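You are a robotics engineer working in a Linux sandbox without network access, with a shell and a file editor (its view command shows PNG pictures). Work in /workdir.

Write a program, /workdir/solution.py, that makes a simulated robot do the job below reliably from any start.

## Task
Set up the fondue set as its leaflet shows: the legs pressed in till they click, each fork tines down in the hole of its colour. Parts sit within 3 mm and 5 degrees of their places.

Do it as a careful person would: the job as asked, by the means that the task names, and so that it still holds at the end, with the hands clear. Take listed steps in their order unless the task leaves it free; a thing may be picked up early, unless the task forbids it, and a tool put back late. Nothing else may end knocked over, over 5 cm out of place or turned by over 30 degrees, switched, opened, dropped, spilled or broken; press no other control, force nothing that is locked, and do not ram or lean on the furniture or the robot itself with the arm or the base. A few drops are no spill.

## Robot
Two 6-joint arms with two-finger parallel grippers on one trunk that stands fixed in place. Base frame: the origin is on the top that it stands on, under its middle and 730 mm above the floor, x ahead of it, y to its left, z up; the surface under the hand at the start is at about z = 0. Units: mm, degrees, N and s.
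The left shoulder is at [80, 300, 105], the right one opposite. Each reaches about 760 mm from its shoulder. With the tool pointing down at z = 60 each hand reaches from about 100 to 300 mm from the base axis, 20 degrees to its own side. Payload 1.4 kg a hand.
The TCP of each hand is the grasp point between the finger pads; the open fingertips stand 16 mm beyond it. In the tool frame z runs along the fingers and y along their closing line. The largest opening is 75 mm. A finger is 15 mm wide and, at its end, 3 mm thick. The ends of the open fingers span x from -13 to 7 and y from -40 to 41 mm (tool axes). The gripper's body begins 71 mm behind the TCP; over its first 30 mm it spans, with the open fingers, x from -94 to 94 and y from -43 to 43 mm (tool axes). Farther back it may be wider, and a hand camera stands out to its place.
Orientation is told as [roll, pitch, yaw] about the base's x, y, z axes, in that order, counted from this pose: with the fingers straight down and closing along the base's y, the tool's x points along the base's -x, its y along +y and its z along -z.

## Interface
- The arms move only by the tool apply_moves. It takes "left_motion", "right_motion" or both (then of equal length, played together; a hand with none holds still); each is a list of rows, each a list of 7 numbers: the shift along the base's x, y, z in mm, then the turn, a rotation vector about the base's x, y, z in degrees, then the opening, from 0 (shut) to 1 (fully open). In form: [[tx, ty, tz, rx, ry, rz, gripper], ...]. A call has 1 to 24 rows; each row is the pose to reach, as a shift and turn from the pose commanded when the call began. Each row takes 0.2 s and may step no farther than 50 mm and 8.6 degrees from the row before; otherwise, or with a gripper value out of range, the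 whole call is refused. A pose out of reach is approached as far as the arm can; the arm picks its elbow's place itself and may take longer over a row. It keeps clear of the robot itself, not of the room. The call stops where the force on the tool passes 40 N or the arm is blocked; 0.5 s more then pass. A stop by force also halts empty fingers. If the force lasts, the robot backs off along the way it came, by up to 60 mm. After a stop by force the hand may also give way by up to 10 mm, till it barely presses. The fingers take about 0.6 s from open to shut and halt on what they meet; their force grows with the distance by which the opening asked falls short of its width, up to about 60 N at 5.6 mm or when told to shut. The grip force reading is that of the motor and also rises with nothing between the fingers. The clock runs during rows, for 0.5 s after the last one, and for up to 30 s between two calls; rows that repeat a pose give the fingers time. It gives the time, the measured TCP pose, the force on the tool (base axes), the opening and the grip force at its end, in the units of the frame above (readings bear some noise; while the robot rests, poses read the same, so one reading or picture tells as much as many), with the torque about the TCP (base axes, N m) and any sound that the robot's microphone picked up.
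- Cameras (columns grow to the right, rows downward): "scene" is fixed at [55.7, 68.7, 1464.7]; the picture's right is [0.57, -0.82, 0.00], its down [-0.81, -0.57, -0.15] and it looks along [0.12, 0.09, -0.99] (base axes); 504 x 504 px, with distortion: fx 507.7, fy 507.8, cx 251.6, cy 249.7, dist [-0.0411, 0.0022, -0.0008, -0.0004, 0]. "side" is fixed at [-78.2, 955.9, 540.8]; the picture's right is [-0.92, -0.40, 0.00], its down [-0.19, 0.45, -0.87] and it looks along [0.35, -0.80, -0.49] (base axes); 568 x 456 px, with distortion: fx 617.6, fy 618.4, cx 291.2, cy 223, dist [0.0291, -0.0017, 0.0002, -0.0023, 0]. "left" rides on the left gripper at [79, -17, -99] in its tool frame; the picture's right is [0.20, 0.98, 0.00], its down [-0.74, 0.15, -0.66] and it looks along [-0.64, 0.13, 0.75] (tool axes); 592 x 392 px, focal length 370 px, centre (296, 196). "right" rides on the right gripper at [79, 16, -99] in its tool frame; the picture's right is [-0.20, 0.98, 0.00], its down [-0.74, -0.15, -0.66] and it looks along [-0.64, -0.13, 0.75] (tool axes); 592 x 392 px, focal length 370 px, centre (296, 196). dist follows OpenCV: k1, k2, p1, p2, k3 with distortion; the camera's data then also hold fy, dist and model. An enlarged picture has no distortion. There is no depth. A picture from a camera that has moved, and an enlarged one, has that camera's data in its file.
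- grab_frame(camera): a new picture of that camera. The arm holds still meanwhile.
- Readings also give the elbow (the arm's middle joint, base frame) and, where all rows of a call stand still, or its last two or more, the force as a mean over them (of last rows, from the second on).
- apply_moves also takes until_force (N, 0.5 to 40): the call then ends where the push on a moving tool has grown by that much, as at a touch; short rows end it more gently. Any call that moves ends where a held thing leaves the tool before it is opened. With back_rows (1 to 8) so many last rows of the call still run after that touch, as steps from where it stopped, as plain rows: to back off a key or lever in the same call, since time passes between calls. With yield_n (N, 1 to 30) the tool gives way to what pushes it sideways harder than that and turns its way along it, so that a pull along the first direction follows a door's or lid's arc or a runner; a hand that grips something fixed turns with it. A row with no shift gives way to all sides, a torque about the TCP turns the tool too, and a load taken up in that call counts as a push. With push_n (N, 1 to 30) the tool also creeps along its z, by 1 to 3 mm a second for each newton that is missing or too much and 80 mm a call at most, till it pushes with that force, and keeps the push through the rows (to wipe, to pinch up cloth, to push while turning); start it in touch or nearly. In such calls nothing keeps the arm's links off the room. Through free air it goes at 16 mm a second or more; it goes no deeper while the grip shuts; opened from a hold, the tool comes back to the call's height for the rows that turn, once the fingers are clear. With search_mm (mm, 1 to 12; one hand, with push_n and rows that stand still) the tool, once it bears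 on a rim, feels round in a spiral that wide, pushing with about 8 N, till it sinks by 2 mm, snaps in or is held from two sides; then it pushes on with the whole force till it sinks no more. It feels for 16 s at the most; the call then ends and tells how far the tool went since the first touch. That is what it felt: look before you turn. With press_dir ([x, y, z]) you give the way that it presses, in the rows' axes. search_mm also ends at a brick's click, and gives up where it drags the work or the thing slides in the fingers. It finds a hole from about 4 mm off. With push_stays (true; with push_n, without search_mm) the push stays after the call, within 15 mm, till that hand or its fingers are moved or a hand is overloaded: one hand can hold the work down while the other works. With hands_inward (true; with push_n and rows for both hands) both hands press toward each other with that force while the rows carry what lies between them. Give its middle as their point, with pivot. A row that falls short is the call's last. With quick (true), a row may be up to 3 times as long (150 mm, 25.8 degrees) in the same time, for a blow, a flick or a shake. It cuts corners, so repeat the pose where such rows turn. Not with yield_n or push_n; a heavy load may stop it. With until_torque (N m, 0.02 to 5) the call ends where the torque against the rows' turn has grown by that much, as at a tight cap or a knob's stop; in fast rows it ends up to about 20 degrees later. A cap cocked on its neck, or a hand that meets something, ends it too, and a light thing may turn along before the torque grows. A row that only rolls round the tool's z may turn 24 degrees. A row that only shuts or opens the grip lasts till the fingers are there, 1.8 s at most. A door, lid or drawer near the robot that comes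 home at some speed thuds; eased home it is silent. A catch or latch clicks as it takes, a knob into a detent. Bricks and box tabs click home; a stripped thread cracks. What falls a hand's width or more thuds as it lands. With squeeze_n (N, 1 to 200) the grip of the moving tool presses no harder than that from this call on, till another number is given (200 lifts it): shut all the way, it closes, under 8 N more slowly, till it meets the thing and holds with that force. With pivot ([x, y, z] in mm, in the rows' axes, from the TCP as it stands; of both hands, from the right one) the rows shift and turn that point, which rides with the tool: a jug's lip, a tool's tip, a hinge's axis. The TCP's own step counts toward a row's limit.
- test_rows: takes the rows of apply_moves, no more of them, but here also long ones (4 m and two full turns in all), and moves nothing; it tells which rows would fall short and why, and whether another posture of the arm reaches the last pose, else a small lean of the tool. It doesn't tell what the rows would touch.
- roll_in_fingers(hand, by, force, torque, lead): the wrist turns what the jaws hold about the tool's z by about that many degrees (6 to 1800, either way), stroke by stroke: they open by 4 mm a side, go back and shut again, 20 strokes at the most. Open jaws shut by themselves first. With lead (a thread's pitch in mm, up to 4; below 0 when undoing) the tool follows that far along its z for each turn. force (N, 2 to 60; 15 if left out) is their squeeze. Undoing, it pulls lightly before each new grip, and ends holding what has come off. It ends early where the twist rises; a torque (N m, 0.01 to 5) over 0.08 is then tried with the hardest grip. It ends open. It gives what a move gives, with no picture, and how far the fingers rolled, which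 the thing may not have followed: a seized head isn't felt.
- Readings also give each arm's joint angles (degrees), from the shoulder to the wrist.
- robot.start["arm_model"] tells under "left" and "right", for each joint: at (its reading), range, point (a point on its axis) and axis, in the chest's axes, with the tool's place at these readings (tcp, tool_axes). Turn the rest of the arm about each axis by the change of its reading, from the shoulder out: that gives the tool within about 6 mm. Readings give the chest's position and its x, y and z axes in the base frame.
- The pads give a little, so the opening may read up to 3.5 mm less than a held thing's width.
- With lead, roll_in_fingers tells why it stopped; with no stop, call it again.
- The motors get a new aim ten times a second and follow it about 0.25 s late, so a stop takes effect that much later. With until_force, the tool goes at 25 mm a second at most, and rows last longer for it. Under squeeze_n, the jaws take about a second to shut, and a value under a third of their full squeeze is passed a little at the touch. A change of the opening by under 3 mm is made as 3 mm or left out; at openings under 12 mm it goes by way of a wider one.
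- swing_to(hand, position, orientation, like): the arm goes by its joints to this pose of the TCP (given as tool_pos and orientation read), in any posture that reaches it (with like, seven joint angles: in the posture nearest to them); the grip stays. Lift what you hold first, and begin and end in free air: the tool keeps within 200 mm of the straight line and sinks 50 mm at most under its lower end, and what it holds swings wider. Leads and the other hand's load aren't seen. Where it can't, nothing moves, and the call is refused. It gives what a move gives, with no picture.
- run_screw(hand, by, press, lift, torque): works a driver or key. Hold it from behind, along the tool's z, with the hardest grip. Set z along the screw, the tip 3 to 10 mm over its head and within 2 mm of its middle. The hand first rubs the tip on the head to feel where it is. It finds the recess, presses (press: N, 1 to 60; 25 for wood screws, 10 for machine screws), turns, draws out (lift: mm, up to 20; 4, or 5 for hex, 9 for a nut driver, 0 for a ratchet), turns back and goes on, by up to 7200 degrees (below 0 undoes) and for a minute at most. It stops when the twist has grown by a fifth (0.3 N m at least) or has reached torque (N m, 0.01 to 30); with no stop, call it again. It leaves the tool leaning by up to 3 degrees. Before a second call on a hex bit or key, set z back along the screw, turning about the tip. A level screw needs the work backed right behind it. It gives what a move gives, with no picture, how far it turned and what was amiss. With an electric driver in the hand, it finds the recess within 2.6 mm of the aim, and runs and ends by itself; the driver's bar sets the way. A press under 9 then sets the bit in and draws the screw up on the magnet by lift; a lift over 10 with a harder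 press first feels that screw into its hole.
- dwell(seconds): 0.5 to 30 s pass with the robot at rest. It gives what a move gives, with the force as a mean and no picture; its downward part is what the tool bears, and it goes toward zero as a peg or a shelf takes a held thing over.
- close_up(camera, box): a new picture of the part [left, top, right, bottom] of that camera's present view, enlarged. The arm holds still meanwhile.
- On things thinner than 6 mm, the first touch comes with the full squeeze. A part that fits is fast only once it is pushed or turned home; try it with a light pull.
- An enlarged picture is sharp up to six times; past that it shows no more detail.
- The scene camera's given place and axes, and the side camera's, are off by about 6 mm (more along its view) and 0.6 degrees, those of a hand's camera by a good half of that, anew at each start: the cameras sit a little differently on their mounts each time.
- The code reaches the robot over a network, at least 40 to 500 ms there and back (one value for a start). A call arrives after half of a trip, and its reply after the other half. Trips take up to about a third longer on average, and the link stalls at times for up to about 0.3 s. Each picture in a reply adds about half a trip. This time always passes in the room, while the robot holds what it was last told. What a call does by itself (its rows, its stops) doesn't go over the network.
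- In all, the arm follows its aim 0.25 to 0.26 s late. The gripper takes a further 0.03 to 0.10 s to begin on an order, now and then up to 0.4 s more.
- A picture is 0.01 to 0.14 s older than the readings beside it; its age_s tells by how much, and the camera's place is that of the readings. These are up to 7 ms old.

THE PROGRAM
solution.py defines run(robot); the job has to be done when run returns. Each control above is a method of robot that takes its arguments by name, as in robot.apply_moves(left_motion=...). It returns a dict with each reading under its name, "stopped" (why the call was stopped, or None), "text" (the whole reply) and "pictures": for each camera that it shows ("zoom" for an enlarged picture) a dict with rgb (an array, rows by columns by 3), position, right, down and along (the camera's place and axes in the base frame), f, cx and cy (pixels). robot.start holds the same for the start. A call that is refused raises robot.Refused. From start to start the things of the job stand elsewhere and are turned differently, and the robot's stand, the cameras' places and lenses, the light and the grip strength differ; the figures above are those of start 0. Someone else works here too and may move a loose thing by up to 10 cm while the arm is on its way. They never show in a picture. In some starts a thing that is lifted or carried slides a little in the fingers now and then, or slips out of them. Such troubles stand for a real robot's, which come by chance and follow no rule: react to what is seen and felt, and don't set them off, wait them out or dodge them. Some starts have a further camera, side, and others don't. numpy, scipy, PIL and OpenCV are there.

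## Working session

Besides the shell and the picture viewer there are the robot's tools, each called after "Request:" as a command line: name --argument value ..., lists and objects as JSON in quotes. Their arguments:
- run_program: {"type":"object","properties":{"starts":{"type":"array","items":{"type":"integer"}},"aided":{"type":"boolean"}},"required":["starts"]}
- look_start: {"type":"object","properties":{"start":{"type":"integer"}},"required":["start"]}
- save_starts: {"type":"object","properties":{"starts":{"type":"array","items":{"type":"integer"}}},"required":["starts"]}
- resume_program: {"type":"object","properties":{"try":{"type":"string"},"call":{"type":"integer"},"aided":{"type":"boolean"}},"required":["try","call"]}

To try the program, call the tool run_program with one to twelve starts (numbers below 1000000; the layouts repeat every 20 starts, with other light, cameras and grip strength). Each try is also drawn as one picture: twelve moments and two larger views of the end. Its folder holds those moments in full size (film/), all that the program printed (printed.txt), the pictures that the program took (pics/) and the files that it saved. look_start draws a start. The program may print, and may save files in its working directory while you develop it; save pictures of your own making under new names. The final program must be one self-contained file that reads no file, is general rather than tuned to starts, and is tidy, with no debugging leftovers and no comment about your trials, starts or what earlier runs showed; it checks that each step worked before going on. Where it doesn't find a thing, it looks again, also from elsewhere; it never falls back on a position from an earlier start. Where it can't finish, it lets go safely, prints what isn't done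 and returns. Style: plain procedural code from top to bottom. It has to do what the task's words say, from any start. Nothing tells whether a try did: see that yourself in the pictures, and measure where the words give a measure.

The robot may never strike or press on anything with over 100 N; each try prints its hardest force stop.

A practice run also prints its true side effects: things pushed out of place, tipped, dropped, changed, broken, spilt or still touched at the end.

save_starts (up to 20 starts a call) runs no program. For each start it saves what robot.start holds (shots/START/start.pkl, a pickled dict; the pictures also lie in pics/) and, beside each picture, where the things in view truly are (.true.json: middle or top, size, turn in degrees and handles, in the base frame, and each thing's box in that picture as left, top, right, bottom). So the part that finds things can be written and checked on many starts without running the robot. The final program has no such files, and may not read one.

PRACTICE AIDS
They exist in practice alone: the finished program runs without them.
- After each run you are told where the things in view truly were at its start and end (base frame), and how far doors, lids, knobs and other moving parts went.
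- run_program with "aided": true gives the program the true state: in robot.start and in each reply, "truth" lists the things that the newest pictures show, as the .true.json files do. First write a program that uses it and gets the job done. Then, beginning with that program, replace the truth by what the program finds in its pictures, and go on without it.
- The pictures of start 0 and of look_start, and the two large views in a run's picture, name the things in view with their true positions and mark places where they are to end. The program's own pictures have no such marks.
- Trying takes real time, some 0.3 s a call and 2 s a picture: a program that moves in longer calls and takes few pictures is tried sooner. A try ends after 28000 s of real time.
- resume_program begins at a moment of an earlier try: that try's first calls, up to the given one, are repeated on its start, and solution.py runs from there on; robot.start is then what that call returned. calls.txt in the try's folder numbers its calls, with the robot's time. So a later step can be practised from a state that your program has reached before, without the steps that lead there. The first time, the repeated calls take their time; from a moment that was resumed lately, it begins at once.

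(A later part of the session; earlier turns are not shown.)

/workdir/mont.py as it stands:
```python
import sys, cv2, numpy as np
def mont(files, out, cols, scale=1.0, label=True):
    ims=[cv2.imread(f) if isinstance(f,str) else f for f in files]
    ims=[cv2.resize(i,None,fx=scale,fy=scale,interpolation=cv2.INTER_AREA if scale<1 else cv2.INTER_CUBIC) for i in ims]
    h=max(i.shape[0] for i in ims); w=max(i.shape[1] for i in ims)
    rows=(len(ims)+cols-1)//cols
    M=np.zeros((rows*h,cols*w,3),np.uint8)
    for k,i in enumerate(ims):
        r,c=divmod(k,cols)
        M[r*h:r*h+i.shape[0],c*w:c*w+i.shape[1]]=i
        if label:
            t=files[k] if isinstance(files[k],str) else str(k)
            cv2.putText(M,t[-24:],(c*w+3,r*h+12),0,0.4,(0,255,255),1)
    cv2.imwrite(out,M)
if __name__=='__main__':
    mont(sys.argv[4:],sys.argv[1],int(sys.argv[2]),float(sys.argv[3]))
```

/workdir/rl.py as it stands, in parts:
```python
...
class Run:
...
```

```bash
cd /workdir && cat src/d_plan.py src/e_look.py
```

```text
# ------------------------------------------------------------------ keeping clear

# A finger's cross-sections: tool z, least and greatest tool x, thickness.
FINGER = np.array([[-70, -94, 8, 27], [-55, -94, 8, 27], [-30, -35, 8, 17], [0, -13, 7, 6.5], [16, -4, 7, 3]])


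def hand_hulls(width):
    """The fingers and the gripper's plate as convex sets of points in the tool's frame, a little enlarged."""
    finger = np.vstack([grid([low - 1, high + 1], [width / 2 - 0.7, width / 2 + thick + 1], [z + 0.7])
                        for z, low, high, thick in FINGER[1:]])
    return [finger, finger * [1, -1, 1], grid([-94, 22], [-70, 70], [-70, -80])]


def hand_balls(arm, opening):
    """The hand as balls in the tool's frame: x, y, z, radius."""
    balls = []
    for z in (16, 8, 0, -10, -20, -30, -42, -55, -70):
        low, high, thick = (np.interp(z, FINGER[:, 0], FINGER[:, k]) for k in (1, 2, 3))
        sides = np.outer([-1, 1], [opening / 2, opening / 2 + thick]).ravel()
        balls.append(grid(np.linspace(low, high, int((high - low) / 18) + 2), sides, [z], [0]))
    lens = arm['camera'][:3, 3]
    return np.vstack([*balls, grid([-84, -50, -20, 10], [-33, 0, 33], [-80], [11]), grid([-44], [0], [-105, -135], [35]),
                      np.linspace([*lens + [7, 0, -8], 18], [0, 0, -135, 10], 5)])


def put_at(pose, solids):
    return [(pose @ own, *rest) for own, *rest in solids]


def surface_points(solids):
    points = []
    for pose, size, radius, _, low, high in solids:
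        outline = grid(*np.outer(size + radius, [-1, 1]), [0]) if size.any() else circle(radius, 0, int(radius / 5) + 3)
        points += [carry(pose, outline + UP * z) for z in np.linspace(low, high, int((high - low) / 30) + 2)]
    return np.vstack(points)


def gaps_to(solids, points, far=110.0):
    """The distance of each point from the nearest solid, up to `far`."""
    flat = points.reshape(-1, 3).astype(np.float32)
    least = np.full(len(flat), far, np.float32)
    for pose, size, radius, hollow, low, high in solids:
        x, y, z = np.float32(pose[:3, :3].T) @ (flat - np.float32(pose[:3, 3])).T
        x, y, up = np.abs(x) - size[0], np.abs(y) - size[1], np.maximum(z - high, low - z)
        near = np.flatnonzero((np.maximum(x, y) < least + radius) & (up < least))
        x, y, up = x[near], y[near], up[near]
        out = np.hypot(np.maximum(x, 0), np.maximum(y, 0)) + np.minimum(np.maximum(x, y), 0)
        side = np.maximum(out - radius, hollow - out)
        least[near] = np.minimum(least[near], np.where(np.minimum(side, up) > 0, np.hypot(side, up), np.maximum(side, up)))
    return least.reshape(points.shape[:-1])


def rod(a, b, radius):
    return swung(frame(a), 2, b - a), np.zeros(2), radius, -1e4, -radius / 2, length(b - a) + radius / 2


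def arm_solids(arm):
    """The whole arm where it stands now."""
    tool, joints = tool_now(arm), carry(mount(arm, arm['fit']), link_points(arm, angles_now(arm)))
    hand = [solid(-170, -70, 40, at=(-44, 0)), solid(-90, -30, half=(57, width_now(arm) / 2 + 28), at=(-37, 0)),
            solid(-30, 16, half=(22, width_now(arm) / 2 + 15), at=(-13, 0)),
            solid(-140, -88, half=(55, 18), at=(50, arm['camera'][1, 3]))]
    return [rod(a, b, 42) for a, b in zip(joints, joints[1:])] + put_at(tool, hand)


def load_solids(arm):
    return put_at(tool_now(arm) @ arm['held'], PARTS[arm['holds']]['solids']) if arm['holds'] else []


def set_solids(job, without=None):
    """The base and the parts, as far as it is known where they are."""
    solids = put_at(job['base'], BASE['solids']) + job['stands']
    for name, pose in job['things'].items():
        solids += [] if name == without else put_at(pose, PARTS[name]['solids'])
    return solids


def obstacles(job, arm, without=None):
    """Everything that this arm has to keep clear of."""
    solids = [solid(-50, 0, half=(2000, 2000)), solid(0, 75, 48), solid(0, 900, 28)]
    for other in job['arms']:
        solids += put_at(mount(other, other['fit']) @ frame(other['foot']), [solid(0, 135, 42), solid(0, 6, half=(36, 100))])
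        solids += [] if other is arm else arm_solids(other) + load_solids(other)
    return solids + put_at(job['board'], SURROUNDINGS) + set_solids(job, without)


def arm_gaps(arm, q, solids, balls):
    """For motor angles q: the gaps between the solids or the upper arm and each of the hand's balls, then the links'."""
    joints = carry(mount(arm, arm['fit']), link_points(arm, q))
    hand = carry(true_tool(arm, q), balls[:, :3])
    links = np.einsum('pj,njk->npk', [[0, 1, 0, 0], [0, .7, .3, 0], [0, .35, .65, 0], [0, 0, 1, 0], [0, 0, 0, 1]], joints)
    upper, rest = joints[:, 1:2] - joints[:, :1], hand - joints[:, :1]
    share = np.clip((rest * upper).sum(-1) / (upper ** 2).sum(-1), 0, 1)
    own = length(rest - share[..., None] * upper) - 38
    return np.c_[np.minimum(gaps_to(solids, hand), own) - balls[:, 3], gaps_to(solids, links) - 42]


def merit(arm, tools, solids, opening, rise):
    """How well the hand can stand at each pose and up to `rise` above it: about 1 is good, under 0 impossible."""
    shape, tools = tools.shape[:-2], tools.reshape(-1, 4, 4)
    q = np.stack([motor_angles(arm, raised(tools, height)) for height in (0, rise / 3, rise)])
    value = np.minimum((joint_room(arm, q).min(0) - 1) / 5, 1)
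    balls, able = hand_balls(arm, opening), np.flatnonzero(value > 0)
    wanted = np.r_[np.minimum(1.5 + length(balls[:, :3] - FINGERTIP - balls[:, :3] * [0, 1, 0]) / 10, 10), [15] * 5]
    for level in q:
        if len(able):
            room = (arm_gaps(arm, level[able], solids, balls) / wanted).min(1)
            value[able] = np.minimum(value[able], (room - 0.25) / 0.75)
            able = able[value[able] > 0]
    awkward = (np.abs(q[0, :, 5]) / 400 + np.abs(q[0, :, 4] - 90) / 400)
    return np.where(value > 0, value * (1 - awkward), -1).reshape(shape)


def route(job, arm, goal):
    """Motor angles, closely spaced, along the clearest of some ways from the present command to `goal`."""
    start, solids = backward(arm, arm['command']), obstacles(job, arm)
    balls = hand_balls(arm, max(arm['opening'], width_now(arm) * bool(arm['holds'])))
    balls = balls[(balls[:, 3] > 0) | (np.arange(len(balls)) % 3 == 0) | (balls[:, 2] > 10)]
    if arm['holds']:
        load = carry(arm['held'], surface_points(PARTS[arm['holds']]['solids']))
        balls = np.vstack([balls, np.c_[load, np.zeros(len(load))]])
    ends = arm_gaps(arm, np.array([start, goal]), solids, balls).min(1)
    best = None
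    for up, inward, early in [(0, 0, 0.3), *grid([40, 80, 130, 200], [0, 70, -50], [0.15, 0])]:
        tools = forward(arm, np.array([start + (goal - start) * early, goal - (goal - start) * early]))
        shifts = UP * up - inward * unit((tools[:, :3, 3] - arm['foot']) * [1, 1, 0])
        corners = backward(arm, frame(shifts) @ tools)
        if corners[:, 2].min() < 0:
            continue
        corners = np.vstack([start, np.clip(corners, arm['limits'][:, 0] + 1, arm['limits'][:, 1] - 1), goal])
        dense = np.vstack([np.linspace(a, b, count, endpoint=False)
                           for a, b, count in zip(corners, corners[1:], (9, 24, 9))] + [goal])
        way = np.r_[0, np.cumsum(length(np.diff(forward(arm, dense)[:, :3, 3], axis=0)))]
        gaps = arm_gaps(arm, dense, solids, balls).min(1)
        wanted = np.minimum(np.minimum(ends[0] + way / 3, ends[1] + (way[-1] - way) / 3), 28)
        short = max((wanted - gaps).max(), 0)
        cost = way[-1] + 25 * short + 1e4 * (gaps < np.minimum(wanted - 2, 6)).any()
        if best is None or cost < best[0]:
            best = cost, dense
        if short < 3 and cost == best[0]:
            break
    note('route', best and best[0], 'ends', ends, 'tried', up, inward, early)  # dbg
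    if best is None or best[0] > 1e4:
        raise Failed('there is no free way for the arm')
    return best[1]


def travel(job, arm, tool, speed=35.0):
    goal = motor_angles(arm, tool)
    if joint_room(arm, goal) < 0:
        raise Failed('a pose is out of reach')
    play(arm, paced(arm, route(job, arm, goal), speed))
    rebase(arm)


def folded(arm, swing):
    """Motor angles of the arm drawn in, and swung by so many degrees to its own side."""
    return np.array([swing * np.sign(arm['foot'][1]) * arm['sign'], -15, 97, 84, 90, 0])


def park(job, arm, swing):
    play(arm, paced(arm, route(job, arm, folded(arm, swing)), 45))


def grasp_merits(job, name, pose, placing):
    """Tool poses and their merits, by spin and grasp, for taking the part at `pose` or for leaving it there."""
    arm, part = job['arms'][0], PARTS[name]
    tools = pose @ part['spins'][:, None] @ np.array([tool for tool, _ in part['grasps']])
    solids = obstacles(job, arm, name)
    if placing:
        return tools, merit(arm, tools, solids, part['width'] + 8, part['entry'] + 20)
    return tools, merit(arm, tools, solids + put_at(pose, part['solids']), part['opening'], part['rise'])


# ------------------------------------------------------------------ looking with the hands

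def viewpoints(job, arm, target, distances, room, without=None):
    """Reachable tool poses, `room` clear of everything, from which the camera sees `target`; with motor angles and eyes."""
    yaw, pitch, roll, distance = grid(range(-105, 106, 15), (-10, 0, 8, 16, 26, 38, 52, 66), (-25, 0, 25), distances).T
    turns = about('z', heading(target - arm['foot'])) @ about('y', -pitch) @ about('x', roll) @ tilt(yaw)
    cameras = turns @ hand_camera(arm)
    eyes = target - cameras[:, :3, :3] @ unit(np.array([0, -0.22, 1])) * distance[:, None]
    tools = frame(eyes - cameras[:, :3, 3]) @ turns
    q = motor_angles(arm, tools)
    able = np.flatnonzero((joint_room(arm, q) > 4) & (eyes[:, 2] > target[2] + 0.3 * distance))
    able = able[arm_gaps(arm, q[able], obstacles(job, arm), hand_balls(arm, arm['opening'])).min(1) > room]
    able = able[in_sight(obstacles(job, arm, without) if without else [], eyes[able], target + UP * 3, 1.0)]
    if not len(able):
        raise Failed('there is no place to look from')
    return tools[able], q[able], eyes[able]


def two_viewpoints(job, arm, target, distances, room, without):
    """Two tool poses from which the camera sees `target` from well different sides, the nearer one first."""
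    tools, q, eyes = viewpoints(job, arm, target, distances, room, without)
    rays, way = eyes - target, np.abs(q - angles_now(arm)).max(1)
    cost = length(rays) / 100 + np.abs(angle(rays, UP) - 40) / 25 + np.abs(q[:, 4] - 90) / 60 + np.abs(q[:, 5]) / 150
    sides = unit(rays[:, :2])
    pairs = (cost + way / 150)[:, None] + cost + 8 * (sides @ sides.T) ** 2 + np.abs(q[:, None] - q).max(-1) / 150
    return tools[list(np.unravel_index(pairs.argmin(), pairs.shape))]


def behind(job, view, without=None):
    """The view with what may hide the part `without`, or else the base."""
    solids = set_solids(job, without)[0 if without else len(BASE['solids']):]
    for arm in job['arms']:
        solids += [] if without and arm['holds'] == without else load_solids(arm)
        solids += [] if arm['hand'] == view['hand'] else arm_solids(arm)
    return dict(view, solids=solids)


def base_in(job, view, doubt):
    """The base's pose as it appears in a view whose direction may be off by `doubt` degrees."""
    view, step = behind(job, view), 0.6 if doubt > 3 else 0.3
    turns = np.arange(-doubt, doubt + 0.01, step)
    turns = frame(turn=grid(turns, turns, np.arange(-(doubt // 2), doubt // 2 + 1) * 1.5))
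    poses = view['pose'] @ turns @ inverse(view['pose']) @ job['base']
    pose = poses[best_match(view, visible_edges(view, BASE, job['base'])[::2], poses, step * 4).argmax()]
    for reach in (min(doubt, 5), 1.5):
        pose, quality, information = fit_outline([view], BASE, pose, [doubt] * 3 + [doubt / 2.5] * 3, reach)
    return pose, quality, information


def calibrate(job, arm, count):
    """Look at the base from several sides and fit the arm's model to what the camera sees."""
    floor = np.diag([0.4, 0.4, 0.3, 0.1, 0.1, 0.1]) ** 2
    target, sights, tried = carry(job['base'], [[0, -40, 45]])[0], [], []

    def misses(fit):
        return np.concatenate([weight @ six_of(inverse(job['base']) @ true_tool(arm, q, fit) @ hand_camera(arm, fit) @ seen)
                               for q, seen, weight in sights] + [fit / FIT_SPREAD])

    while len(sights) < count and len(tried) < count + 4:
        tools, q, eyes = viewpoints(job, arm, target, (200, 250, 310), 55 if len(sights) < 2 else 28)
        value = -np.abs(angle(eyes - target, UP) - 25) * 1.2 - np.abs(length(eyes - target) - 230) / 4
        if tried:
            value += length((q[:, None] - tried) * [2, 1, 1, 1, 1.2, 0.5]).min(1) - np.abs(q - tried[-1]).max(1) / 8
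        else:
            value -= np.abs(q[:, 5]) + np.abs(q[:, 4] - 90)
        travel(job, arm, tools[value.argmax()])
        view = hand_view(arm)
        tried.append(view['angles'])
        pose, quality, information = base_in(job, view, 12 if len(sights) < 2 else 8 if len(sights) < 4 else 3)
        note('calibrate', arm['hand'], view['angles'].round(), quality, six_of(inverse(job['base']) @ pose))  # dbg
        if quality > 0.7:
            weight = np.linalg.cholesky(np.linalg.inv(np.linalg.inv(information + np.eye(6) * 0.01) + floor)).T
            sights.append((view['angles'], inverse(view['pose']) @ pose, weight))
            arm['fit'] = least_squares(misses, arm['fit']).x
    if len(sights) < count / 2:
        raise Failed(f"the {arm['hand']} hand's camera can't make out the base")
    note('fit', arm['fit'], misses(arm['fit'])[:-18].reshape(-1, 6).std(0))  # dbg
    mark('arm', {k: v for k, v in arm.items() if k not in ('robot', 'reply')})  # dbg


def anchored(job, view, doubt):
    """The view with its camera's pose corrected by the base, or None if it doesn't show the base where that is held to be."""
    if doubt > 1:
        pose, quality, _ = base_in(job, view, doubt)
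    else:
        pose, quality, _ = fit_outline([behind(job, view)], BASE, job['base'], [1.2, 1.2, 0.7, 0.2, 0.2, 0.2], 3)
    note('base', quality, six_of(inverse(job['base']) @ pose))  # dbg
    return dict(view, pose=job['base'] @ inverse(pose) @ view['pose']) if quality > 0.6 else None


def middle_of(name, pose):
    return carry(pose, [[0, 0, PARTS[name]['middle']]])[0]


def goal_of(job, name):
    return job['base'] @ PARTS[name]['goal']


def part_in(job, views, name, guess, spread, centre=None):
    """A part's pose in some views, or None if they don't show it within `spread` of `guess`."""
    views, part = [behind(job, view, name) for view in views], PARTS[name]
    axes = frame(middle_of(name, guess) if centre is None else centre)
    pose, match = search_pose(views, part, guess, spread, axes)
    pose, quality, _ = fit_outline(views, part, guess, np.array(spread) / 2, 1.5, axes, pose)
    note('part', name, len(views), match, quality, six_of(inverse(axes) @ pose @ inverse(guess) @ axes), pose[:3, 3])  # dbg
    return pose if match > 0.3 else None


def inspect(job, name, guess):
    """Look at a part from two sides and note its pose. Returns whether it is near `guess`."""
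    arm, kind, views = job['arms'][0], PARTS[name]['kind'], []
    job['things'][name] = guess
    distances = (230, 270, 320) if kind in ('pot', 'ring', 'fork') else (170, 210, 270)
    for tool in two_viewpoints(job, arm, middle_of(name, guess), distances, 22, name):
        travel(job, arm, tool)
        view = hand_view(arm)
        views.append(length((guess - goal_of(job, name))[:3, 3]) < 20 and anchored(job, view, 1) or view)
    lean, turn = 18 if kind in ('cup', 'tin', 'lid') else 6, {'lid': 23, 'pot': 8, 'fork': 5}.get(kind, 0)
    pose = part_in(job, views, name, guess, [12, 12, 10, lean, lean, turn])
    mark('inspect', (name, [(v['id'], v['pose'], v['tool']) for v in views], guess, pose))  # dbg
    if pose is None:
        del job['things'][name]
        return False
    job['things'][name] = pose
    return True


def check_grip(job, arm):
    """Look where the held part sits in the fingers. Returns the view."""
    name, view = arm['holds'], hand_view(arm)
    part, tool, views = PARTS[name], view['tool'], [behind(job, view, name)]
    guess = tool @ arm['held']
    pose, quality, _ = fit_outline(views, part, guess, [1.5, 0.4, 1.5, 0.7, 1.5, 0.7], 2, tool)
    start, match = search_pose(views, part, guess, [9, 0.7, 12, 2, 14, 2], tool)
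    slid, better, _ = fit_outline(views, part, guess, [5, 0.5, 6, 1.2, 7, 1.2], 1.5, tool, start)
    note('held', name, quality, six_of(inverse(tool) @ pose @ inverse(arm['held'])), 'or', match, better, six_of(inverse(tool) @ slid @ inverse(arm['held'])))  # dbg
    arm['held'] = inverse(tool) @ (slid if better > quality + 0.1 else pose)
    return view


def watch_grip(job):
    """Look with the other hand, from two sides, how the held part stands to the base."""
    (arm, helper), views = job['arms'], []
    name, believed = arm['holds'], tool_now(arm) @ arm['held']
    foot = believed[:3, 3]
    block = carry(job['base'], grid([-75, 75], [HOLE_ROW - 20, HOLE_ROW + 20], [BLOCK_TOP]))
    for tool in two_viewpoints(job, helper, foot + UP * 8, (220, 270, 330), 25, name):
        travel(job, helper, tool)
        views.append(anchored(job, hand_view(helper, [*block, foot + UP * 110] if 'fork' in name else None), 2))
    pose = None if None in views else part_in(job, views, name, believed, [7, 7, 3, 3, 3, 1], foot + UP * 40)
    if pose is None:
        raise Failed(f"the other hand's camera can't make out the {name} over the base")
    arm['held'] = inverse(tool_now(arm)) @ pose
```

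```bash
cd /workdir && cat src/f_find.py src/g_steps.py src/h_job.py
```

```text
# ------------------------------------------------------------------ searching the table with the scene camera

def scene_views(job):
    """Enlarged pictures that together cover the table, each with the spots for which it counts."""
    robot, views = job['robot'], []
    camera = read_camera(robot.start['pictures']['scene'])
    arms = [surface_points([part]) for arm in job['arms'] for part in arm_solids(arm)]
    for x, y in grid((170, 470), (-600, -300, 0, 300, 600)):
        box = zoom_box(robot, 'scene', camera, grid([x - 190, x + 190], [y - 190, y + 190], [20]))
        picture = take_picture(robot, 'scene', box)
        view = make_view(picture, read_camera(picture), arms)
        view['id'] = DEV['n']  # dbg
        spots = grid(np.arange(x - 150, x + 150, 4), np.arange(y - 150, y + 150, 4), [0])
        views.append(dict(view, spots=spots[pick_pixels(view['clear'], project(view, spots + UP * 20)) > 0]))
    return views


def resting(thing, rest, yaws):
    """Poses of a thing that leans by rest[0] degrees, with its middle rest[1] over the origin."""
    return frame(UP * rest[1]) @ about('z', np.array(yaws)) @ about('y', -rest[0]) @ frame(-UP * thing['middle'])


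def sightings(views, thing, rest, count):
    """The best few places at which the views show something like a thing at rest: evidence, match and pose of each."""
    found, best = [], []
    for view in (view for view in views if len(view['spots'])):
        for turn in resting(thing, rest, thing.get('yaws', [0]) if rest[0] != 90 else range(0, 360, 10)):
            poses = frame(view['spots']) @ turn
            edges = visible_edges(view, thing, frame(view['spots'].mean(0)) @ turn)
            poses = poses[np.argsort(-best_match(view, edges[::len(edges) // 14 + 1], poses, 4))[:150]]
            found += zip(best_match(view, edges, poses, 4), poses, [view] * len(poses))
    for _, pose, view in sorted(found, key=lambda entry: -entry[0]):
        middle = carry(pose, [UP * thing['middle']])[0]
        if all(length(middle - other) > 15 for other, *_ in best):
            pose, match = search_pose([view], thing, pose, [5, 5, 0, 0, 0, 8], frame(middle))
            best.append((middle, (match - 0.25) * len(visible_edges(view, thing, pose)), match, pose))
        if len(best) == count:
            break
    return sorted((entry[1:] for entry in best), key=lambda entry: -entry[0])


# ------------------------------------------------------------------ taking and placing

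def choose_grasp(job, name, places):
    """The grasp that serves best both where the part is and at one of `places`, as a tool pose in the part's frame."""
    tools, taking = grasp_merits(job, name, job['things'][name], False)
    leaving = np.max([grasp_merits(job, name, place, True)[1].max(0) for place in places], 0)
    least = np.minimum(taking, leaving)
    value = np.where(least > 0, least + 0.3 * (taking + leaving) - [cost for _, cost in PARTS[name]['grasps']], -9)
    best = np.unravel_index(value.argmax(), value.shape)
    note('grasp', name, [int(b) for b in best], taking[best], leaving[best[1]])  # dbg
    return inverse(job['things'][name]) @ tools[best] if value[best] > -9 else None


def choose_place(job, places):
    """Which of `places`, and how turned, the hand reaches best with the part as it holds it."""
    arm = job['arms'][0]
    part = PARTS[arm['holds']]
    places = (np.array(places)[:, None] @ part['spins']).reshape(-1, 4, 4)
    value = merit(arm, raised(places, 2) @ inverse(arm['held']), obstacles(job, arm), part['width'] + 8, part['entry'] + 20)
    return places[value.argmax()] if value.max() > 0 else None


def close_in(job, name, grasp):
    """Bring the open fingers round a part, checking on the way that it is still there."""
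    arm, part = job['arms'][0], PARTS[name]
    arm['opening'] = part['opening']
    travel(job, arm, raised(job['things'][name] @ grasp, part['rise'] + 15))
    for height in (part['rise'] - 15, 0):
        pose = part_in(job, [hand_view(arm)], name, job['things'][name], [5, 5, 0.7, 0.4, 0.4, 0.5])
        if pose is None:
            raise Failed(f'the {name} is no longer where it was')
        job['things'][name] = pose
        rebase(arm)
        glide(arm, raised(pose @ grasp, height), 8)
    if length((tool_now(arm) - pose @ grasp)[:3, 3]) > 4.5:
        raise Failed(f"the fingers don't get round the {name}")


def take(job, name, grasp):
    arm, part = job['arms'][0], PARTS[name]
    close_in(job, name, grasp)
    if abs(set_opening(arm, 0) + 1.5 - part['width']) > 3.5:
        raise Failed(f"the fingers didn't shut on the {name}")
    held = inverse(tool_now(arm)) @ job['things'].pop(name)
    arm.update(holds=name, held=frame([0, -(held @ grasp)[1, 3], 0]) @ held)
    glide(arm, raised(tool_aim(arm), part['rise']), 10)
    rebase(arm)
    check_grip(job, arm)


def turned_like(name, goal, pose):
    """The place `goal`, turned about its own axis as near to `pose` as the part's symmetry allows."""
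    turn = heading((inverse(goal) @ pose)[:2, 0])
    return goal @ about('z', turn if PARTS[name]['spins'] is ROUND else 180 * round(turn / 180))


def bring(arm, place, height):
    """Move the held part straight to that height over a place. Returns how it then stands to the place."""
    glide(arm, raised(place, height) @ inverse(arm['held']), 5)
    note('bring', height, six_of(inverse(place) @ tool_now(arm) @ arm['held']))  # dbg
    return six_of(frame(-place[:3, 3]) @ tool_now(arm) @ arm['held'] @ inverse(place) @ frame(place[:3, 3]))


def aim(job, place):
    """Bring the held part right over its place in the set. Returns that place as this arm has to go for it."""
    arm = job['arms'][0]
    name, entry = arm['holds'], PARTS[arm['holds']]['entry']
    bring(arm, place, entry + 8)
    view = check_grip(job, arm)
    corrected = name != 'pot' and angle(view['tool'][:3, 2], -UP) < 48 and anchored(job, view, 1)
    if corrected:
        place = view['pose'] @ inverse(corrected['pose']) @ place
    else:
        watch_grip(job)
    place = turned_like(name, place, tool_now(arm) @ arm['held'])
    for _ in range(5):
        rebase(arm)
        off = bring(arm, place, entry + 3)
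        if length(off[:2]) < 0.8 and length(off[3:]) < 1:
            break
    return place


def press(arm, tool):
    """Push down harder step by step till it clicks."""
    arm['clicked'] = False
    for depth in (6, 10, 14, 18):
        glide(arm, raised(tool, -depth), 5)
        if arm['clicked']:
            break
    return arm['clicked']


def draw_back(arm, opening):
    """Stop pressing, open the fingers and draw them off the part."""
    glide(arm, tool_now(arm), 6)
    set_opening(arm, opening)
    arm['holds'], tool = None, tool_aim(arm)
    glide(arm, frame((-tool[:3, 2] if angle(tool[:3, 2], -UP) > 48 else UP) * 42) @ tool, 10)
    rebase(arm)


def leave(job, place, in_set):
    """Put the held part down: in its place in the set, or on a free spot."""
    arm = job['arms'][0]
    name, part = arm['holds'], PARTS[arm['holds']]
    travel(job, arm, raised(place @ inverse(arm['held']), part['entry'] + 22))
    check_grip(job, arm)
    if in_set:
        place = aim(job, place)
        side(job, place[:3, 3] + [0, 0, part['entry']])  # dbg
        rebase(arm)
        if bring(arm, place, part['entry'] - 7)[2] > part['entry'] - 3.5:
            raise Failed(f"the {name} doesn't go in")
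    if in_set and part['kind'] == 'leg':
        job['clicked'][name] = press(arm, place @ inverse(arm['held']))
    elif bring(arm, place, -2)[2] > 3.5:
        raise Failed(f"the {name} doesn't go down")
    side(job, place[:3, 3] + [0, 0, part['entry']])  # dbg
    job['things'][name] = tool_now(arm) @ arm['held']
    draw_back(arm, part['width'] + 10)


def press_leg(job, name):
    """Press a leg that stands loose in its socket home, with the fingertips on its shoulder."""
    arm, pose = job['arms'][0], job['things'][name]
    grasp = np.array([tool for tool, _ in grasps([0, 0, 84], (0, 8, -8, 15), range(0, 360, 20))])
    grasp = grasp[merit(arm, pose @ grasp, obstacles(job, arm, name), 16, 40).argmax()]
    close_in(job, name, grasp)
    set_opening(arm, 6)
    job['clicked'][name] = press(arm, raised(tool_aim(arm), -4))
    draw_back(arm, 20)


# ------------------------------------------------------------------ the job

def is_in_place(job, name):
    """Whether the part was last seen within 3 mm and 5 degrees of its place."""
    pose, entry = job['things'][name], [[0, 0, PARTS[name]['entry']]]
    goal = turned_like(name, goal_of(job, name), pose)
    note('in place?', name, carry(pose, entry)[0] - carry(goal, entry)[0], six_of(inverse(goal) @ pose)[3:])  # dbg
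    return length(carry(pose, entry) - carry(goal, entry))[0] < 3 and length(six_of(inverse(goal) @ pose)[3:]) < 5


def back_off(job):
    """After a step has failed: rise clear of what the hand may touch, keeping hold of a part that is still in it."""
    arm = job['arms'][0]
    if not arm['holds'] and arm['opening'] < 12:
        set_opening(arm, min(width_now(arm) + 14, 75))
    for height in (45, 20):
        tool = raised(tool_now(arm), height)
        if joint_room(arm, motor_angles(arm, tool)) > 1:
            glide(arm, tool, 10)
            break
    rebase(arm)


def set_in(job, name):
    """Bring one part to its place, and look that it is there."""
    arm, part, misses = job['arms'][0], PARTS[name], 0
    for _ in range(8):
        try:
            goals = [raised(goal_of(job, name), part.get('let_go', 0))]
            if not arm['holds']:
                locate(job, name)
                if is_in_place(job, name) and (part['kind'] != 'leg' or job['clicked'].get(name)):
                    return
                if part['kind'] == 'leg' and length((job['things'][name] - goals[0])[:3, 3]) < 8:
                    press_leg(job, name)
                    continue
                grasp = choose_grasp(job, name, goals)
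                grasp = choose_grasp(job, name, stopovers(job, name)) if grasp is None else grasp
                if grasp is None:
                    raise Failed(f'there is no way to take the {name}')
                take(job, name, grasp)
                misses = 0
            place, misses = choose_place(job, goals) if misses < 3 else None, misses + 1
            leave(job, choose_place(job, stopovers(job, name)) if place is None else place, place is not None)
        except Failed as why:
            print(f'{name}: {why}; trying again')
            note('FAILED', name, why)  # dbg
            back_off(job)
    raise Failed(f"the {name} couldn't be set in its place")
```

```bash
cd /workdir && cat src/z_dev.py e2.py t6.py rl.py mk.sh nt.sh show.py lay.py
```

```text
# ---- development harness
import pickle as _pickle, traceback as _tb
np.set_printoptions(precision=2, suppress=True, linewidth=200)
DEV = {'log': [], 'notes': [], 'marks': [], 'n': 0}
def note(*a):
    s = ' '.join(('%.2f' % x) if isinstance(x, (float, np.floating)) else str(x) for x in a)
    DEV['notes'].append('[%d] %s' % (DEV['n'], s))
    if DEV.get('echo'): print(DEV['notes'][-1])
def extra(reply):
    return ' | '.join(l for l in reply['text'].split('\n') if not l.startswith(('left_', 'right_', 'chest', 'clock', 'left joints', 'right joints', 'truth')))[:400]
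def mark(name, data):
    DEV['marks'].append((DEV['n'], name, data))
class Spy:
    def __init__(s, robot):
        s.robot, s.start, s.Refused = robot, robot.start, robot.Refused
        s.keep('start', {}, robot.start)
    def keep(s, name, kw, r):
        r = dict(r)
        r['pictures'] = {c: {k: (cv2.imencode('.png', v[:, :, ::-1])[1] if k == 'rgb' else v) for k, v in p.items()} for c, p in r.get('pictures', {}).items()}
        r['kw'] = kw
        DEV['log'].append((name, r))
    def __getattr__(s, name):
        def call(**kw):
            r = getattr(s.robot, name)(**kw)
            DEV['n'] += 1
            s.keep(name, kw, r)
            if 'truth' in r: DEV['truth'] = r['truth']
            return r
        return call
_run = run
def run(robot):
    try:
        _run(Spy(robot))
    except Exception:
        t = _tb.format_exc(); print(t[-900:]); note(t)
    if not DEV.get('replay'):
        _pickle.dump(DEV['log'], open('log.pkl', 'wb'))
        _pickle.dump(DEV['marks'], open('marks.pkl', 'wb'))
        open('notes.txt', 'w').write('\n'.join(DEV['notes']) + '\n')
def side(job, place, size=45):
    robot = job['robot']
    if 'side' in robot.start['pictures']:
        take_picture(robot, 'side', zoom_box(robot, 'side', read_camera(robot.start['pictures']['side']), grid([-size, size], [-size, size], [-size, size]) + place))
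def true_job(robot):
    th = DEV['truth']; T = {t['name']: t for t in th}
    b = np.mean([t['centre'] for t in th if t['name'] == 'stand leg'], 0)[:2] + [135, -240]
    arms = [describe_arm(robot, h) for h in (('left', 'right') if b[1] > 0 else ('right', 'left'))]
    base = frame([b[0] + 60, b[1] + 25, 0]); things = {}
    for k, n in dict(cup='burner cup', tin='fuel tin', lid='burner lid', ring='pot ring', pot='fondue pot').items():
        t = T.get(n) or [t for t in DEV['truth'] if t['name'] == n][0]; things[k] = frame([*t['centre'][:2], t['foot_top_z'][0]], [0, 0, t['yaw'] + 90])
    for k in range(3): things[f'leg {k+1}'] = frame([b[0] - 135, b[1] + 190 + 50 * k, 12])
    for k, c in enumerate(('yellow', 'blue', 'red', 'green')): things[c + ' fork'] = frame([b[0] - 59 + 89, b[1] - 175 - 42 * k, 27], [0, -90, 0])
    return dict(robot=robot, arms=arms, base=base, board=base, things=things, clicked={}, stands=[solid(0, 32, half=(16, 70), at=(b[0] - 135, b[1] + 240))])
def tiles(robot):
    cam = read_camera(robot.start['pictures']['scene'])
    for x in (210, 510):
        for y in (-450, -150, 150, 450):
            take_picture(robot, 'scene', zoom_box(robot, 'scene', cam, grid([x - 190, x + 190], [y - 190, y + 190], [20])))
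    mark('tiles', DEV['truth'])
def stopovers(job, name): raise SystemError('no stopovers')
def locate(job, name):
    if name in job['things'] and inspect(job, name, job['things'][name]): return
    park(job, job['arms'][0], 100); tiles(job['robot']); take_picture(job['robot'], 'scene'); kind = PARTS[name]['kind']
    cs = [t for t in DEV['truth'] if t['name'].split()[-1] == kind]; note('LOST', name, cs); park(job, job['arms'][0], 0)
    if len(cs) == 1 and cs[0]['tilt'] < 25:
        c = cs[0]
        if inspect(job, name, frame([*c['centre'][:2], c['foot_top_z'][0]], [0, 0, c['yaw'] + 90])): return
    raise SystemError('lost')
def run(robot):
    arms = [describe_arm(robot, h) for h in ('left', 'right')]
    for a in arms:
        play(a, paced(a, np.vstack([np.linspace(angles_now(a), folded(a, 0), 20), np.linspace(folded(a, 0), folded(a, 100), 30)]), 45))
    tiles(robot); take_picture(robot, 'scene')
    job = true_job(robot); job['arms'] = arms if job['arms'][0]['hand'] == 'left' else arms[::-1]; arm, a = job['arms']
    park(job, a, 0); calibrate(job, a, 3); park(job, a, 0); park(job, arm, 0)
    calibrate(job, arm, 8)
    for name, part in list(PARTS.items())[FIRST:LAST]:
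        try: set_in(job, name)
        except SystemError as e: note('GAVE UP', name, e); print('gave up', name, e)
        take_picture(robot, 'scene')
        note('truth', [(t['name'], t['centre'], t['tilt']) for t in DEV.get('truth', []) if t['name'].split()[-1] == part['kind']])
FIRST, LAST = 0, 12
from rl import *
import time
for f in ('c_parts','d_plan','e_look','f_find'): exec(open(f'src/{f}.py').read())
from lay import layout
def old_views(run):
    R=Run(run);views=[]
    class Rb: pass
    r=Rb(); r.start=dict(R.log[0][1]); r.start['pictures']={c:R.pic(0,c) for c in r.start['pictures']}
    arms=[describe_arm(r,h) for h in('left','right')]
    for a in arms: a['reading']=read_tool(R.log[2][1],a['hand'])
    hide=[surface_points([p]) for a in arms for p in arm_solids(a)]
    for k,(x,y) in enumerate(grid((210,510),(-450,-150,150,450))):
        p=R.pic(3+k);v=make_view(p,read_camera(p),hide);v['id']=3+k
        spots=grid(np.arange(x-150,x+150,4),np.arange(y-150,y+150,4),[0])
        views.append(dict(v,spots=spots[pick_pixels(v['clear'],project(v,spots+UP*20))>0]))
    return views
if __name__=='__main__':
  for run in sys.argv[1:]:
    views=old_views(run);T=layout(int(run.split('_')[1])%20);b=T['board'];print('==',run,b+[60,25])
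    t=time.time();S=sightings(views,BASE,(0,0),4);print('base %.1fs'%(time.time()-t),[(round(m,2),p[:2,3].round(),round(heading(p[:2,0]))) for e,m,p in S])
    base=S[0][2]
    for v in views:
        rel=carry(inverse(base),v['spots'])[:,:2]-BOARD_MIDDLE
        v['spots'][:,2]=BOARD_TOP*(np.abs(rel)<BOARD_HALF).all(1)
        v['spots']=v['spots'][(np.abs(rel[:,1])<430)&(rel[:,0]<190)]
    off=base[:2,3]-(b+[60,25])
    for name,tn in (('cup','burner cup'),('tin','fuel tin'),('lid','burner lid'),('ring','pot ring'),('pot','fondue pot'),('leg 1','stand leg'),('red fork',0),('yellow fork',0),('green fork',0),('blue fork',0)):
        t=time.time();P=PARTS[name];S=sightings(views,P,P['rests'][0],5)
        tr=np.array(T[tn]['centre'][:2]) if tn else b+[-110,-175-42*['yellow','blue','red','green'].index(name.split()[0])]
        print(name,'%.1fs'%(time.time()-t),' '.join('%.2f%s'%(m,(middle_of(name,p)[:2]-off-tr).round().astype(int)) for e,m,p in S))
import pickle,cv2,glob,numpy as np,sys
from mont import mont
exec(open('src/a_core.py').read());exec(open('src/b_vision.py').read())
np.set_printoptions(precision=2,suppress=True,linewidth=200)
DEV={'n':0}
def mark(*a):pass
def note(*a):pass
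def rundir(r):
    if isinstance(r,str) and r.startswith('runs'): return r
    r=str(r).split('_');return sorted(glob.glob('runs/%03d_start%s'%(int(r[0]),r[1] if len(r)>1 else '*')))[0]
class Run:
    def __init__(s,r):
        s.d=rundir(r);s.log=pickle.load(open(s.d+'/log.pkl','rb'));s.marks=pickle.load(open(s.d+'/marks.pkl','rb'))
    def pic(s,n,cam=None):
        P=s.log[n][1]['pictures'];p=dict(P[cam] if cam else list(P.values())[0]);p['rgb']=cv2.imdecode(p['rgb'],1)[:,:,::-1].copy();return p
    def im(s,n): return s.pic(n)['rgb'][:,:,::-1].copy()
    def ids(s): return [(i,r['kw'].get('camera')) for i,(n,r) in enumerate(s.log) if i and r['pictures']]
def dots(im,uv,col=(0,255,255),s=1,r=1.0):
    for u in np.reshape(uv,(-1,2)):
        if np.all(np.abs(u)<5000): cv2.circle(im,(int(round(((u[0]+.5)*s-.5)*16)),int(round(((u[1]+.5)*s-.5)*16))),int(16*r),col,-1,cv2.LINE_AA,4)
#!/bin/bash
cd /workdir; cat src/[a-x]_*.py "$@" src/z_dev.py > solution.py && python3 -m py_compile solution.py && wc -l solution.py
#!/bin/bash
# nt.sh run_start from to [grep -v pattern]
f=$(ls -d runs/$(printf %03d ${1%_*})_start${1#*_})/notes.txt
awk -v a=$2 -v b=$3 '{n=$1; gsub(/[][]/,"",n); if(n+0>=a && n+0<=b && $1 ~ /^\[/) print}' $f | grep -Ev "${4:-route}" | sed 's/  */ /g; s/\[ /[/g; s/ \]/]/g' | cut -c1-${W:-190}
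# usage: show.py run cols scale ids...   (ids may be a-b ranges); draws the last fit of each shape on each picture
from rl import *
R=Run(sys.argv[1]);cols=int(sys.argv[2]);sc=float(sys.argv[3]);have=dict(R.ids());ids=[];plain=False;crop=None
for a in sys.argv[4:]:
    if a=='plain': plain=True
    elif a.startswith('crop='): crop=list(map(int,a[5:].split(',')))
    elif a.startswith('cam='): ids=[i for i in ids if have[i] in a[4:].split(',')]
    elif '-' in a: lo,hi=map(int,a.split('-'));ids+=[i for i in have if lo<=i<=hi]
    elif int(a) in have: ids.append(int(a))
ims=[]
for n in ids:
    im=cv2.resize(R.im(n),None,fx=sc,fy=sc,interpolation=cv2.INTER_CUBIC if sc>=1 else cv2.INTER_AREA);fits={}
    for _,k,d in R.marks:
        if k=='fit':
            for f in d:
                if f[0]==n: fits[f[4]]=f
    t=str(n)
    for name,f in fits.items():
        if not plain: dots(im,f[1][f[2]>0],(0,255,0) if name=='base_shape' else (255,0,255),sc,0.8)
        t+=' %s %.2f'%(name[:4],f[5])
    if crop: im=im[int(crop[1]*sc):int(crop[3]*sc),int(crop[0]*sc):int(crop[2]*sc)].copy()
    cv2.putText(im,t,(3,im.shape[0]-5),0,0.45,(0,0,0),3);cv2.putText(im,t,(3,im.shape[0]-5),0,0.45,(0,255,255),1);ims.append(im)
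mont(ims,'v/a.png',cols,1,False);print(ids)
import json,glob,numpy as np,pickle
def layout(s):
    T={}
    for f in glob.glob(f'shots/{s}/pics/*.true.json'):
        th=json.load(open(f))['things']
        for t in th: T[t['name']]=t
        L=[t['centre'] for t in th if t['name']=='stand leg']
        if len(L)==3: T['board']=np.mean(L,0)[:2]+[135,-240]
    return T
if __name__=='__main__':
  for s in range(20):
    T=layout(s);b=T['board']+[64,0]; ax=np.array([60,300 if b[1]>0 else -300])
    print(s,b[:2],'fondue base' in T,' '.join('%s r%d az%d t%d|'%(n.split()[1],np.hypot(*(np.array(T[n]['centre'][:2])-ax)),np.degrees(np.arctan2(*(np.array(T[n]['centre'][:2])-ax)[::-1])),T[n]['tilt']) if n in T else 'NO '+n for n in ('burner cup','fuel tin','burner lid','pot ring','fondue pot')), T['fondue pot']['yaw'])
```

```bash
cd /workdir && sed -i "s#^exec(open('src/a_core.py').read());exec(open('src/b_vision.py').read())#for _f in sorted(glob.glob('src/[a-x]_*.py')): exec(compile(open(_f).read(),_f,'exec'))#" rl.py && sed -i "/^for f in ('c_parts'/d" t6.py && time python3 t6.py 12_5 12_14 12_1 11_3
```

```text
== 12_5 [380. 315.]
base 33.2s [(np.float64(1.07), array([366., 324.]), 1), (np.float64(0.43), array([308., 323.]), 62), (np.float64(0.26), array([187., 362.]), -81), (np.float64(0.22), array([ 221., -483.]), -28)]
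cup 1.4s 0.72[-1 -1] 0.51[125 -79] 0.36[ -39 -105] 0.24[-67 171] 0.23[-67 152]
tin 1.2s 0.87[ 0 -2] 0.31[42 95] 0.29[159  14] 0.29[ 114 -108] 0.16[ 206 -242]
lid 1.9s 0.30[217 100] 0.22[ 91 179] 0.21[210 100] 0.19[ 266 -161] 0.17[ 250 -173]
ring 1.8s 0.65[3 2] 0.47[-59 470] 0.42[-44 475] 0.42[ 4 14] 0.40[-51 482]
pot 5.2s 0.86[-3  1] 0.11[-3 11] 0.08[ -6 -12] 0.08[-24 -11] 0.06[  43 -457]
leg 1 0.9s 0.94[-1 98] 0.96[-1 -2] 0.92[-1 48] 0.47[177  98] 0.38[326  29]
red fork 5.6s 0.72[ 6 -4] 0.50[281  83] 0.48[133 186] 0.47[281  73] 0.37[281 253]
yellow fork 5.5s 0.65[ 6 -3] 0.39[138 101] 0.35[281 141] 0.34[127 100] 0.34[153 100]
green fork 5.6s 0.71[ 7 -5] 0.47[ 95 223] 0.41[ 95 238] 0.41[289 360] 0.40[289 291]
blue fork 4.0s 0.68[ 6 -4] 0.39[ 93 140] 0.31[292 274] 0.31[289 186] 0.30[289 200]Traceback (most recent call last):
  File "/workdir/t6.py", line 18, in <module>
    views=old_views(run);T=layout(int(run.split('_')[1])%20);b=T['board'];print('==',run,b+[60,25])
  File "/workdir/t6.py", line 12, in old_views
    p=R.pic(3+k);v=make_view(p,read_camera(p),hide);v['id']=3+k
  File "/workdir/rl.py", line 15, in pic
    P=s.log[n][1]['pictures'];p=dict(P[cam] if cam else list(P.values())[0]);p['rgb']=cv2.imdecode(p['rgb'],1)[:,:,::-1].copy();return p
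                                                        ~~~~~~~~~~~~~~~~^^^
IndexError: list index out of range

real	1m7.380s
user	1m6.832s
sys	0m0.507s
```

```bash
cd /workdir && python3 show.py 12_14 4 0.75 3-10 && ls runs
```

```text
[4, 5, 6, 7, 8, 9, 10]
002_start7
003_start7
004_start7
005_start0
005_start1
006_start7
007_start0
008_start0
009_start20
010_start3
011_start3
012_start1
012_start14
012_start5
```

```bash
cd /workdir && python3 - <<'E'
from rl import *
for r in ('12_5','12_14','12_1','11_3','10_3'):
    R=Run(r);print(r,[(i,n) for i,(n,_) in enumerate(R.log[:14])])
E
python3 show.py 12_5 4 0.75 3-10
```

```text
12_5 [(0, 'start'), (1, 'apply_moves'), (2, 'apply_moves'), (3, 'close_up'), (4, 'close_up'), (5, 'close_up'), (6, 'close_up'), (7, 'close_up'), (8, 'close_up'), (9, 'close_up'), (10, 'close_up'), (11, 'grab_frame'), (12, 'apply_moves'), (13, 'apply_moves')]
12_14 [(0, 'start'), (1, 'apply_moves'), (2, 'apply_moves'), (3, 'apply_moves'), (4, 'close_up'), (5, 'close_up'), (6, 'close_up'), (7, 'close_up'), (8, 'close_up'), (9, 'close_up'), (10, 'close_up'), (11, 'close_up'), (12, 'grab_frame'), (13, 'apply_moves')]
12_1 [(0, 'start'), (1, 'apply_moves'), (2, 'apply_moves'), (3, 'close_up'), (4, 'close_up'), (5, 'close_up'), (6, 'close_up'), (7, 'close_up'), (8, 'close_up'), (9, 'close_up'), (10, 'close_up'), (11, 'grab_frame'), (12, 'apply_moves'), (13, 'apply_moves')]
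11_3 [(0, 'start'), (1, 'apply_moves'), (2, 'apply_moves'), (3, 'close_up'), (4, 'close_up'), (5, 'close_up'), (6, 'close_up'), (7, 'close_up'), (8, 'close_up'), (9, 'close_up'), (10, 'close_up'), (11, 'apply_moves'), (12, 'apply_moves'), (13, 'grab_frame')]
10_3 [(0, 'start'), (1, 'apply_moves'), (2, 'apply_moves'), (3, 'close_up'), (4, 'close_up'), (5, 'close_up'), (6, 'close_up'), (7, 'close_up'), (8, 'close_up'), (9, 'close_up'), (10, 'close_up'), (11, 'apply_moves')]
[3, 4, 5, 6, 7, 8, 9, 10]
```

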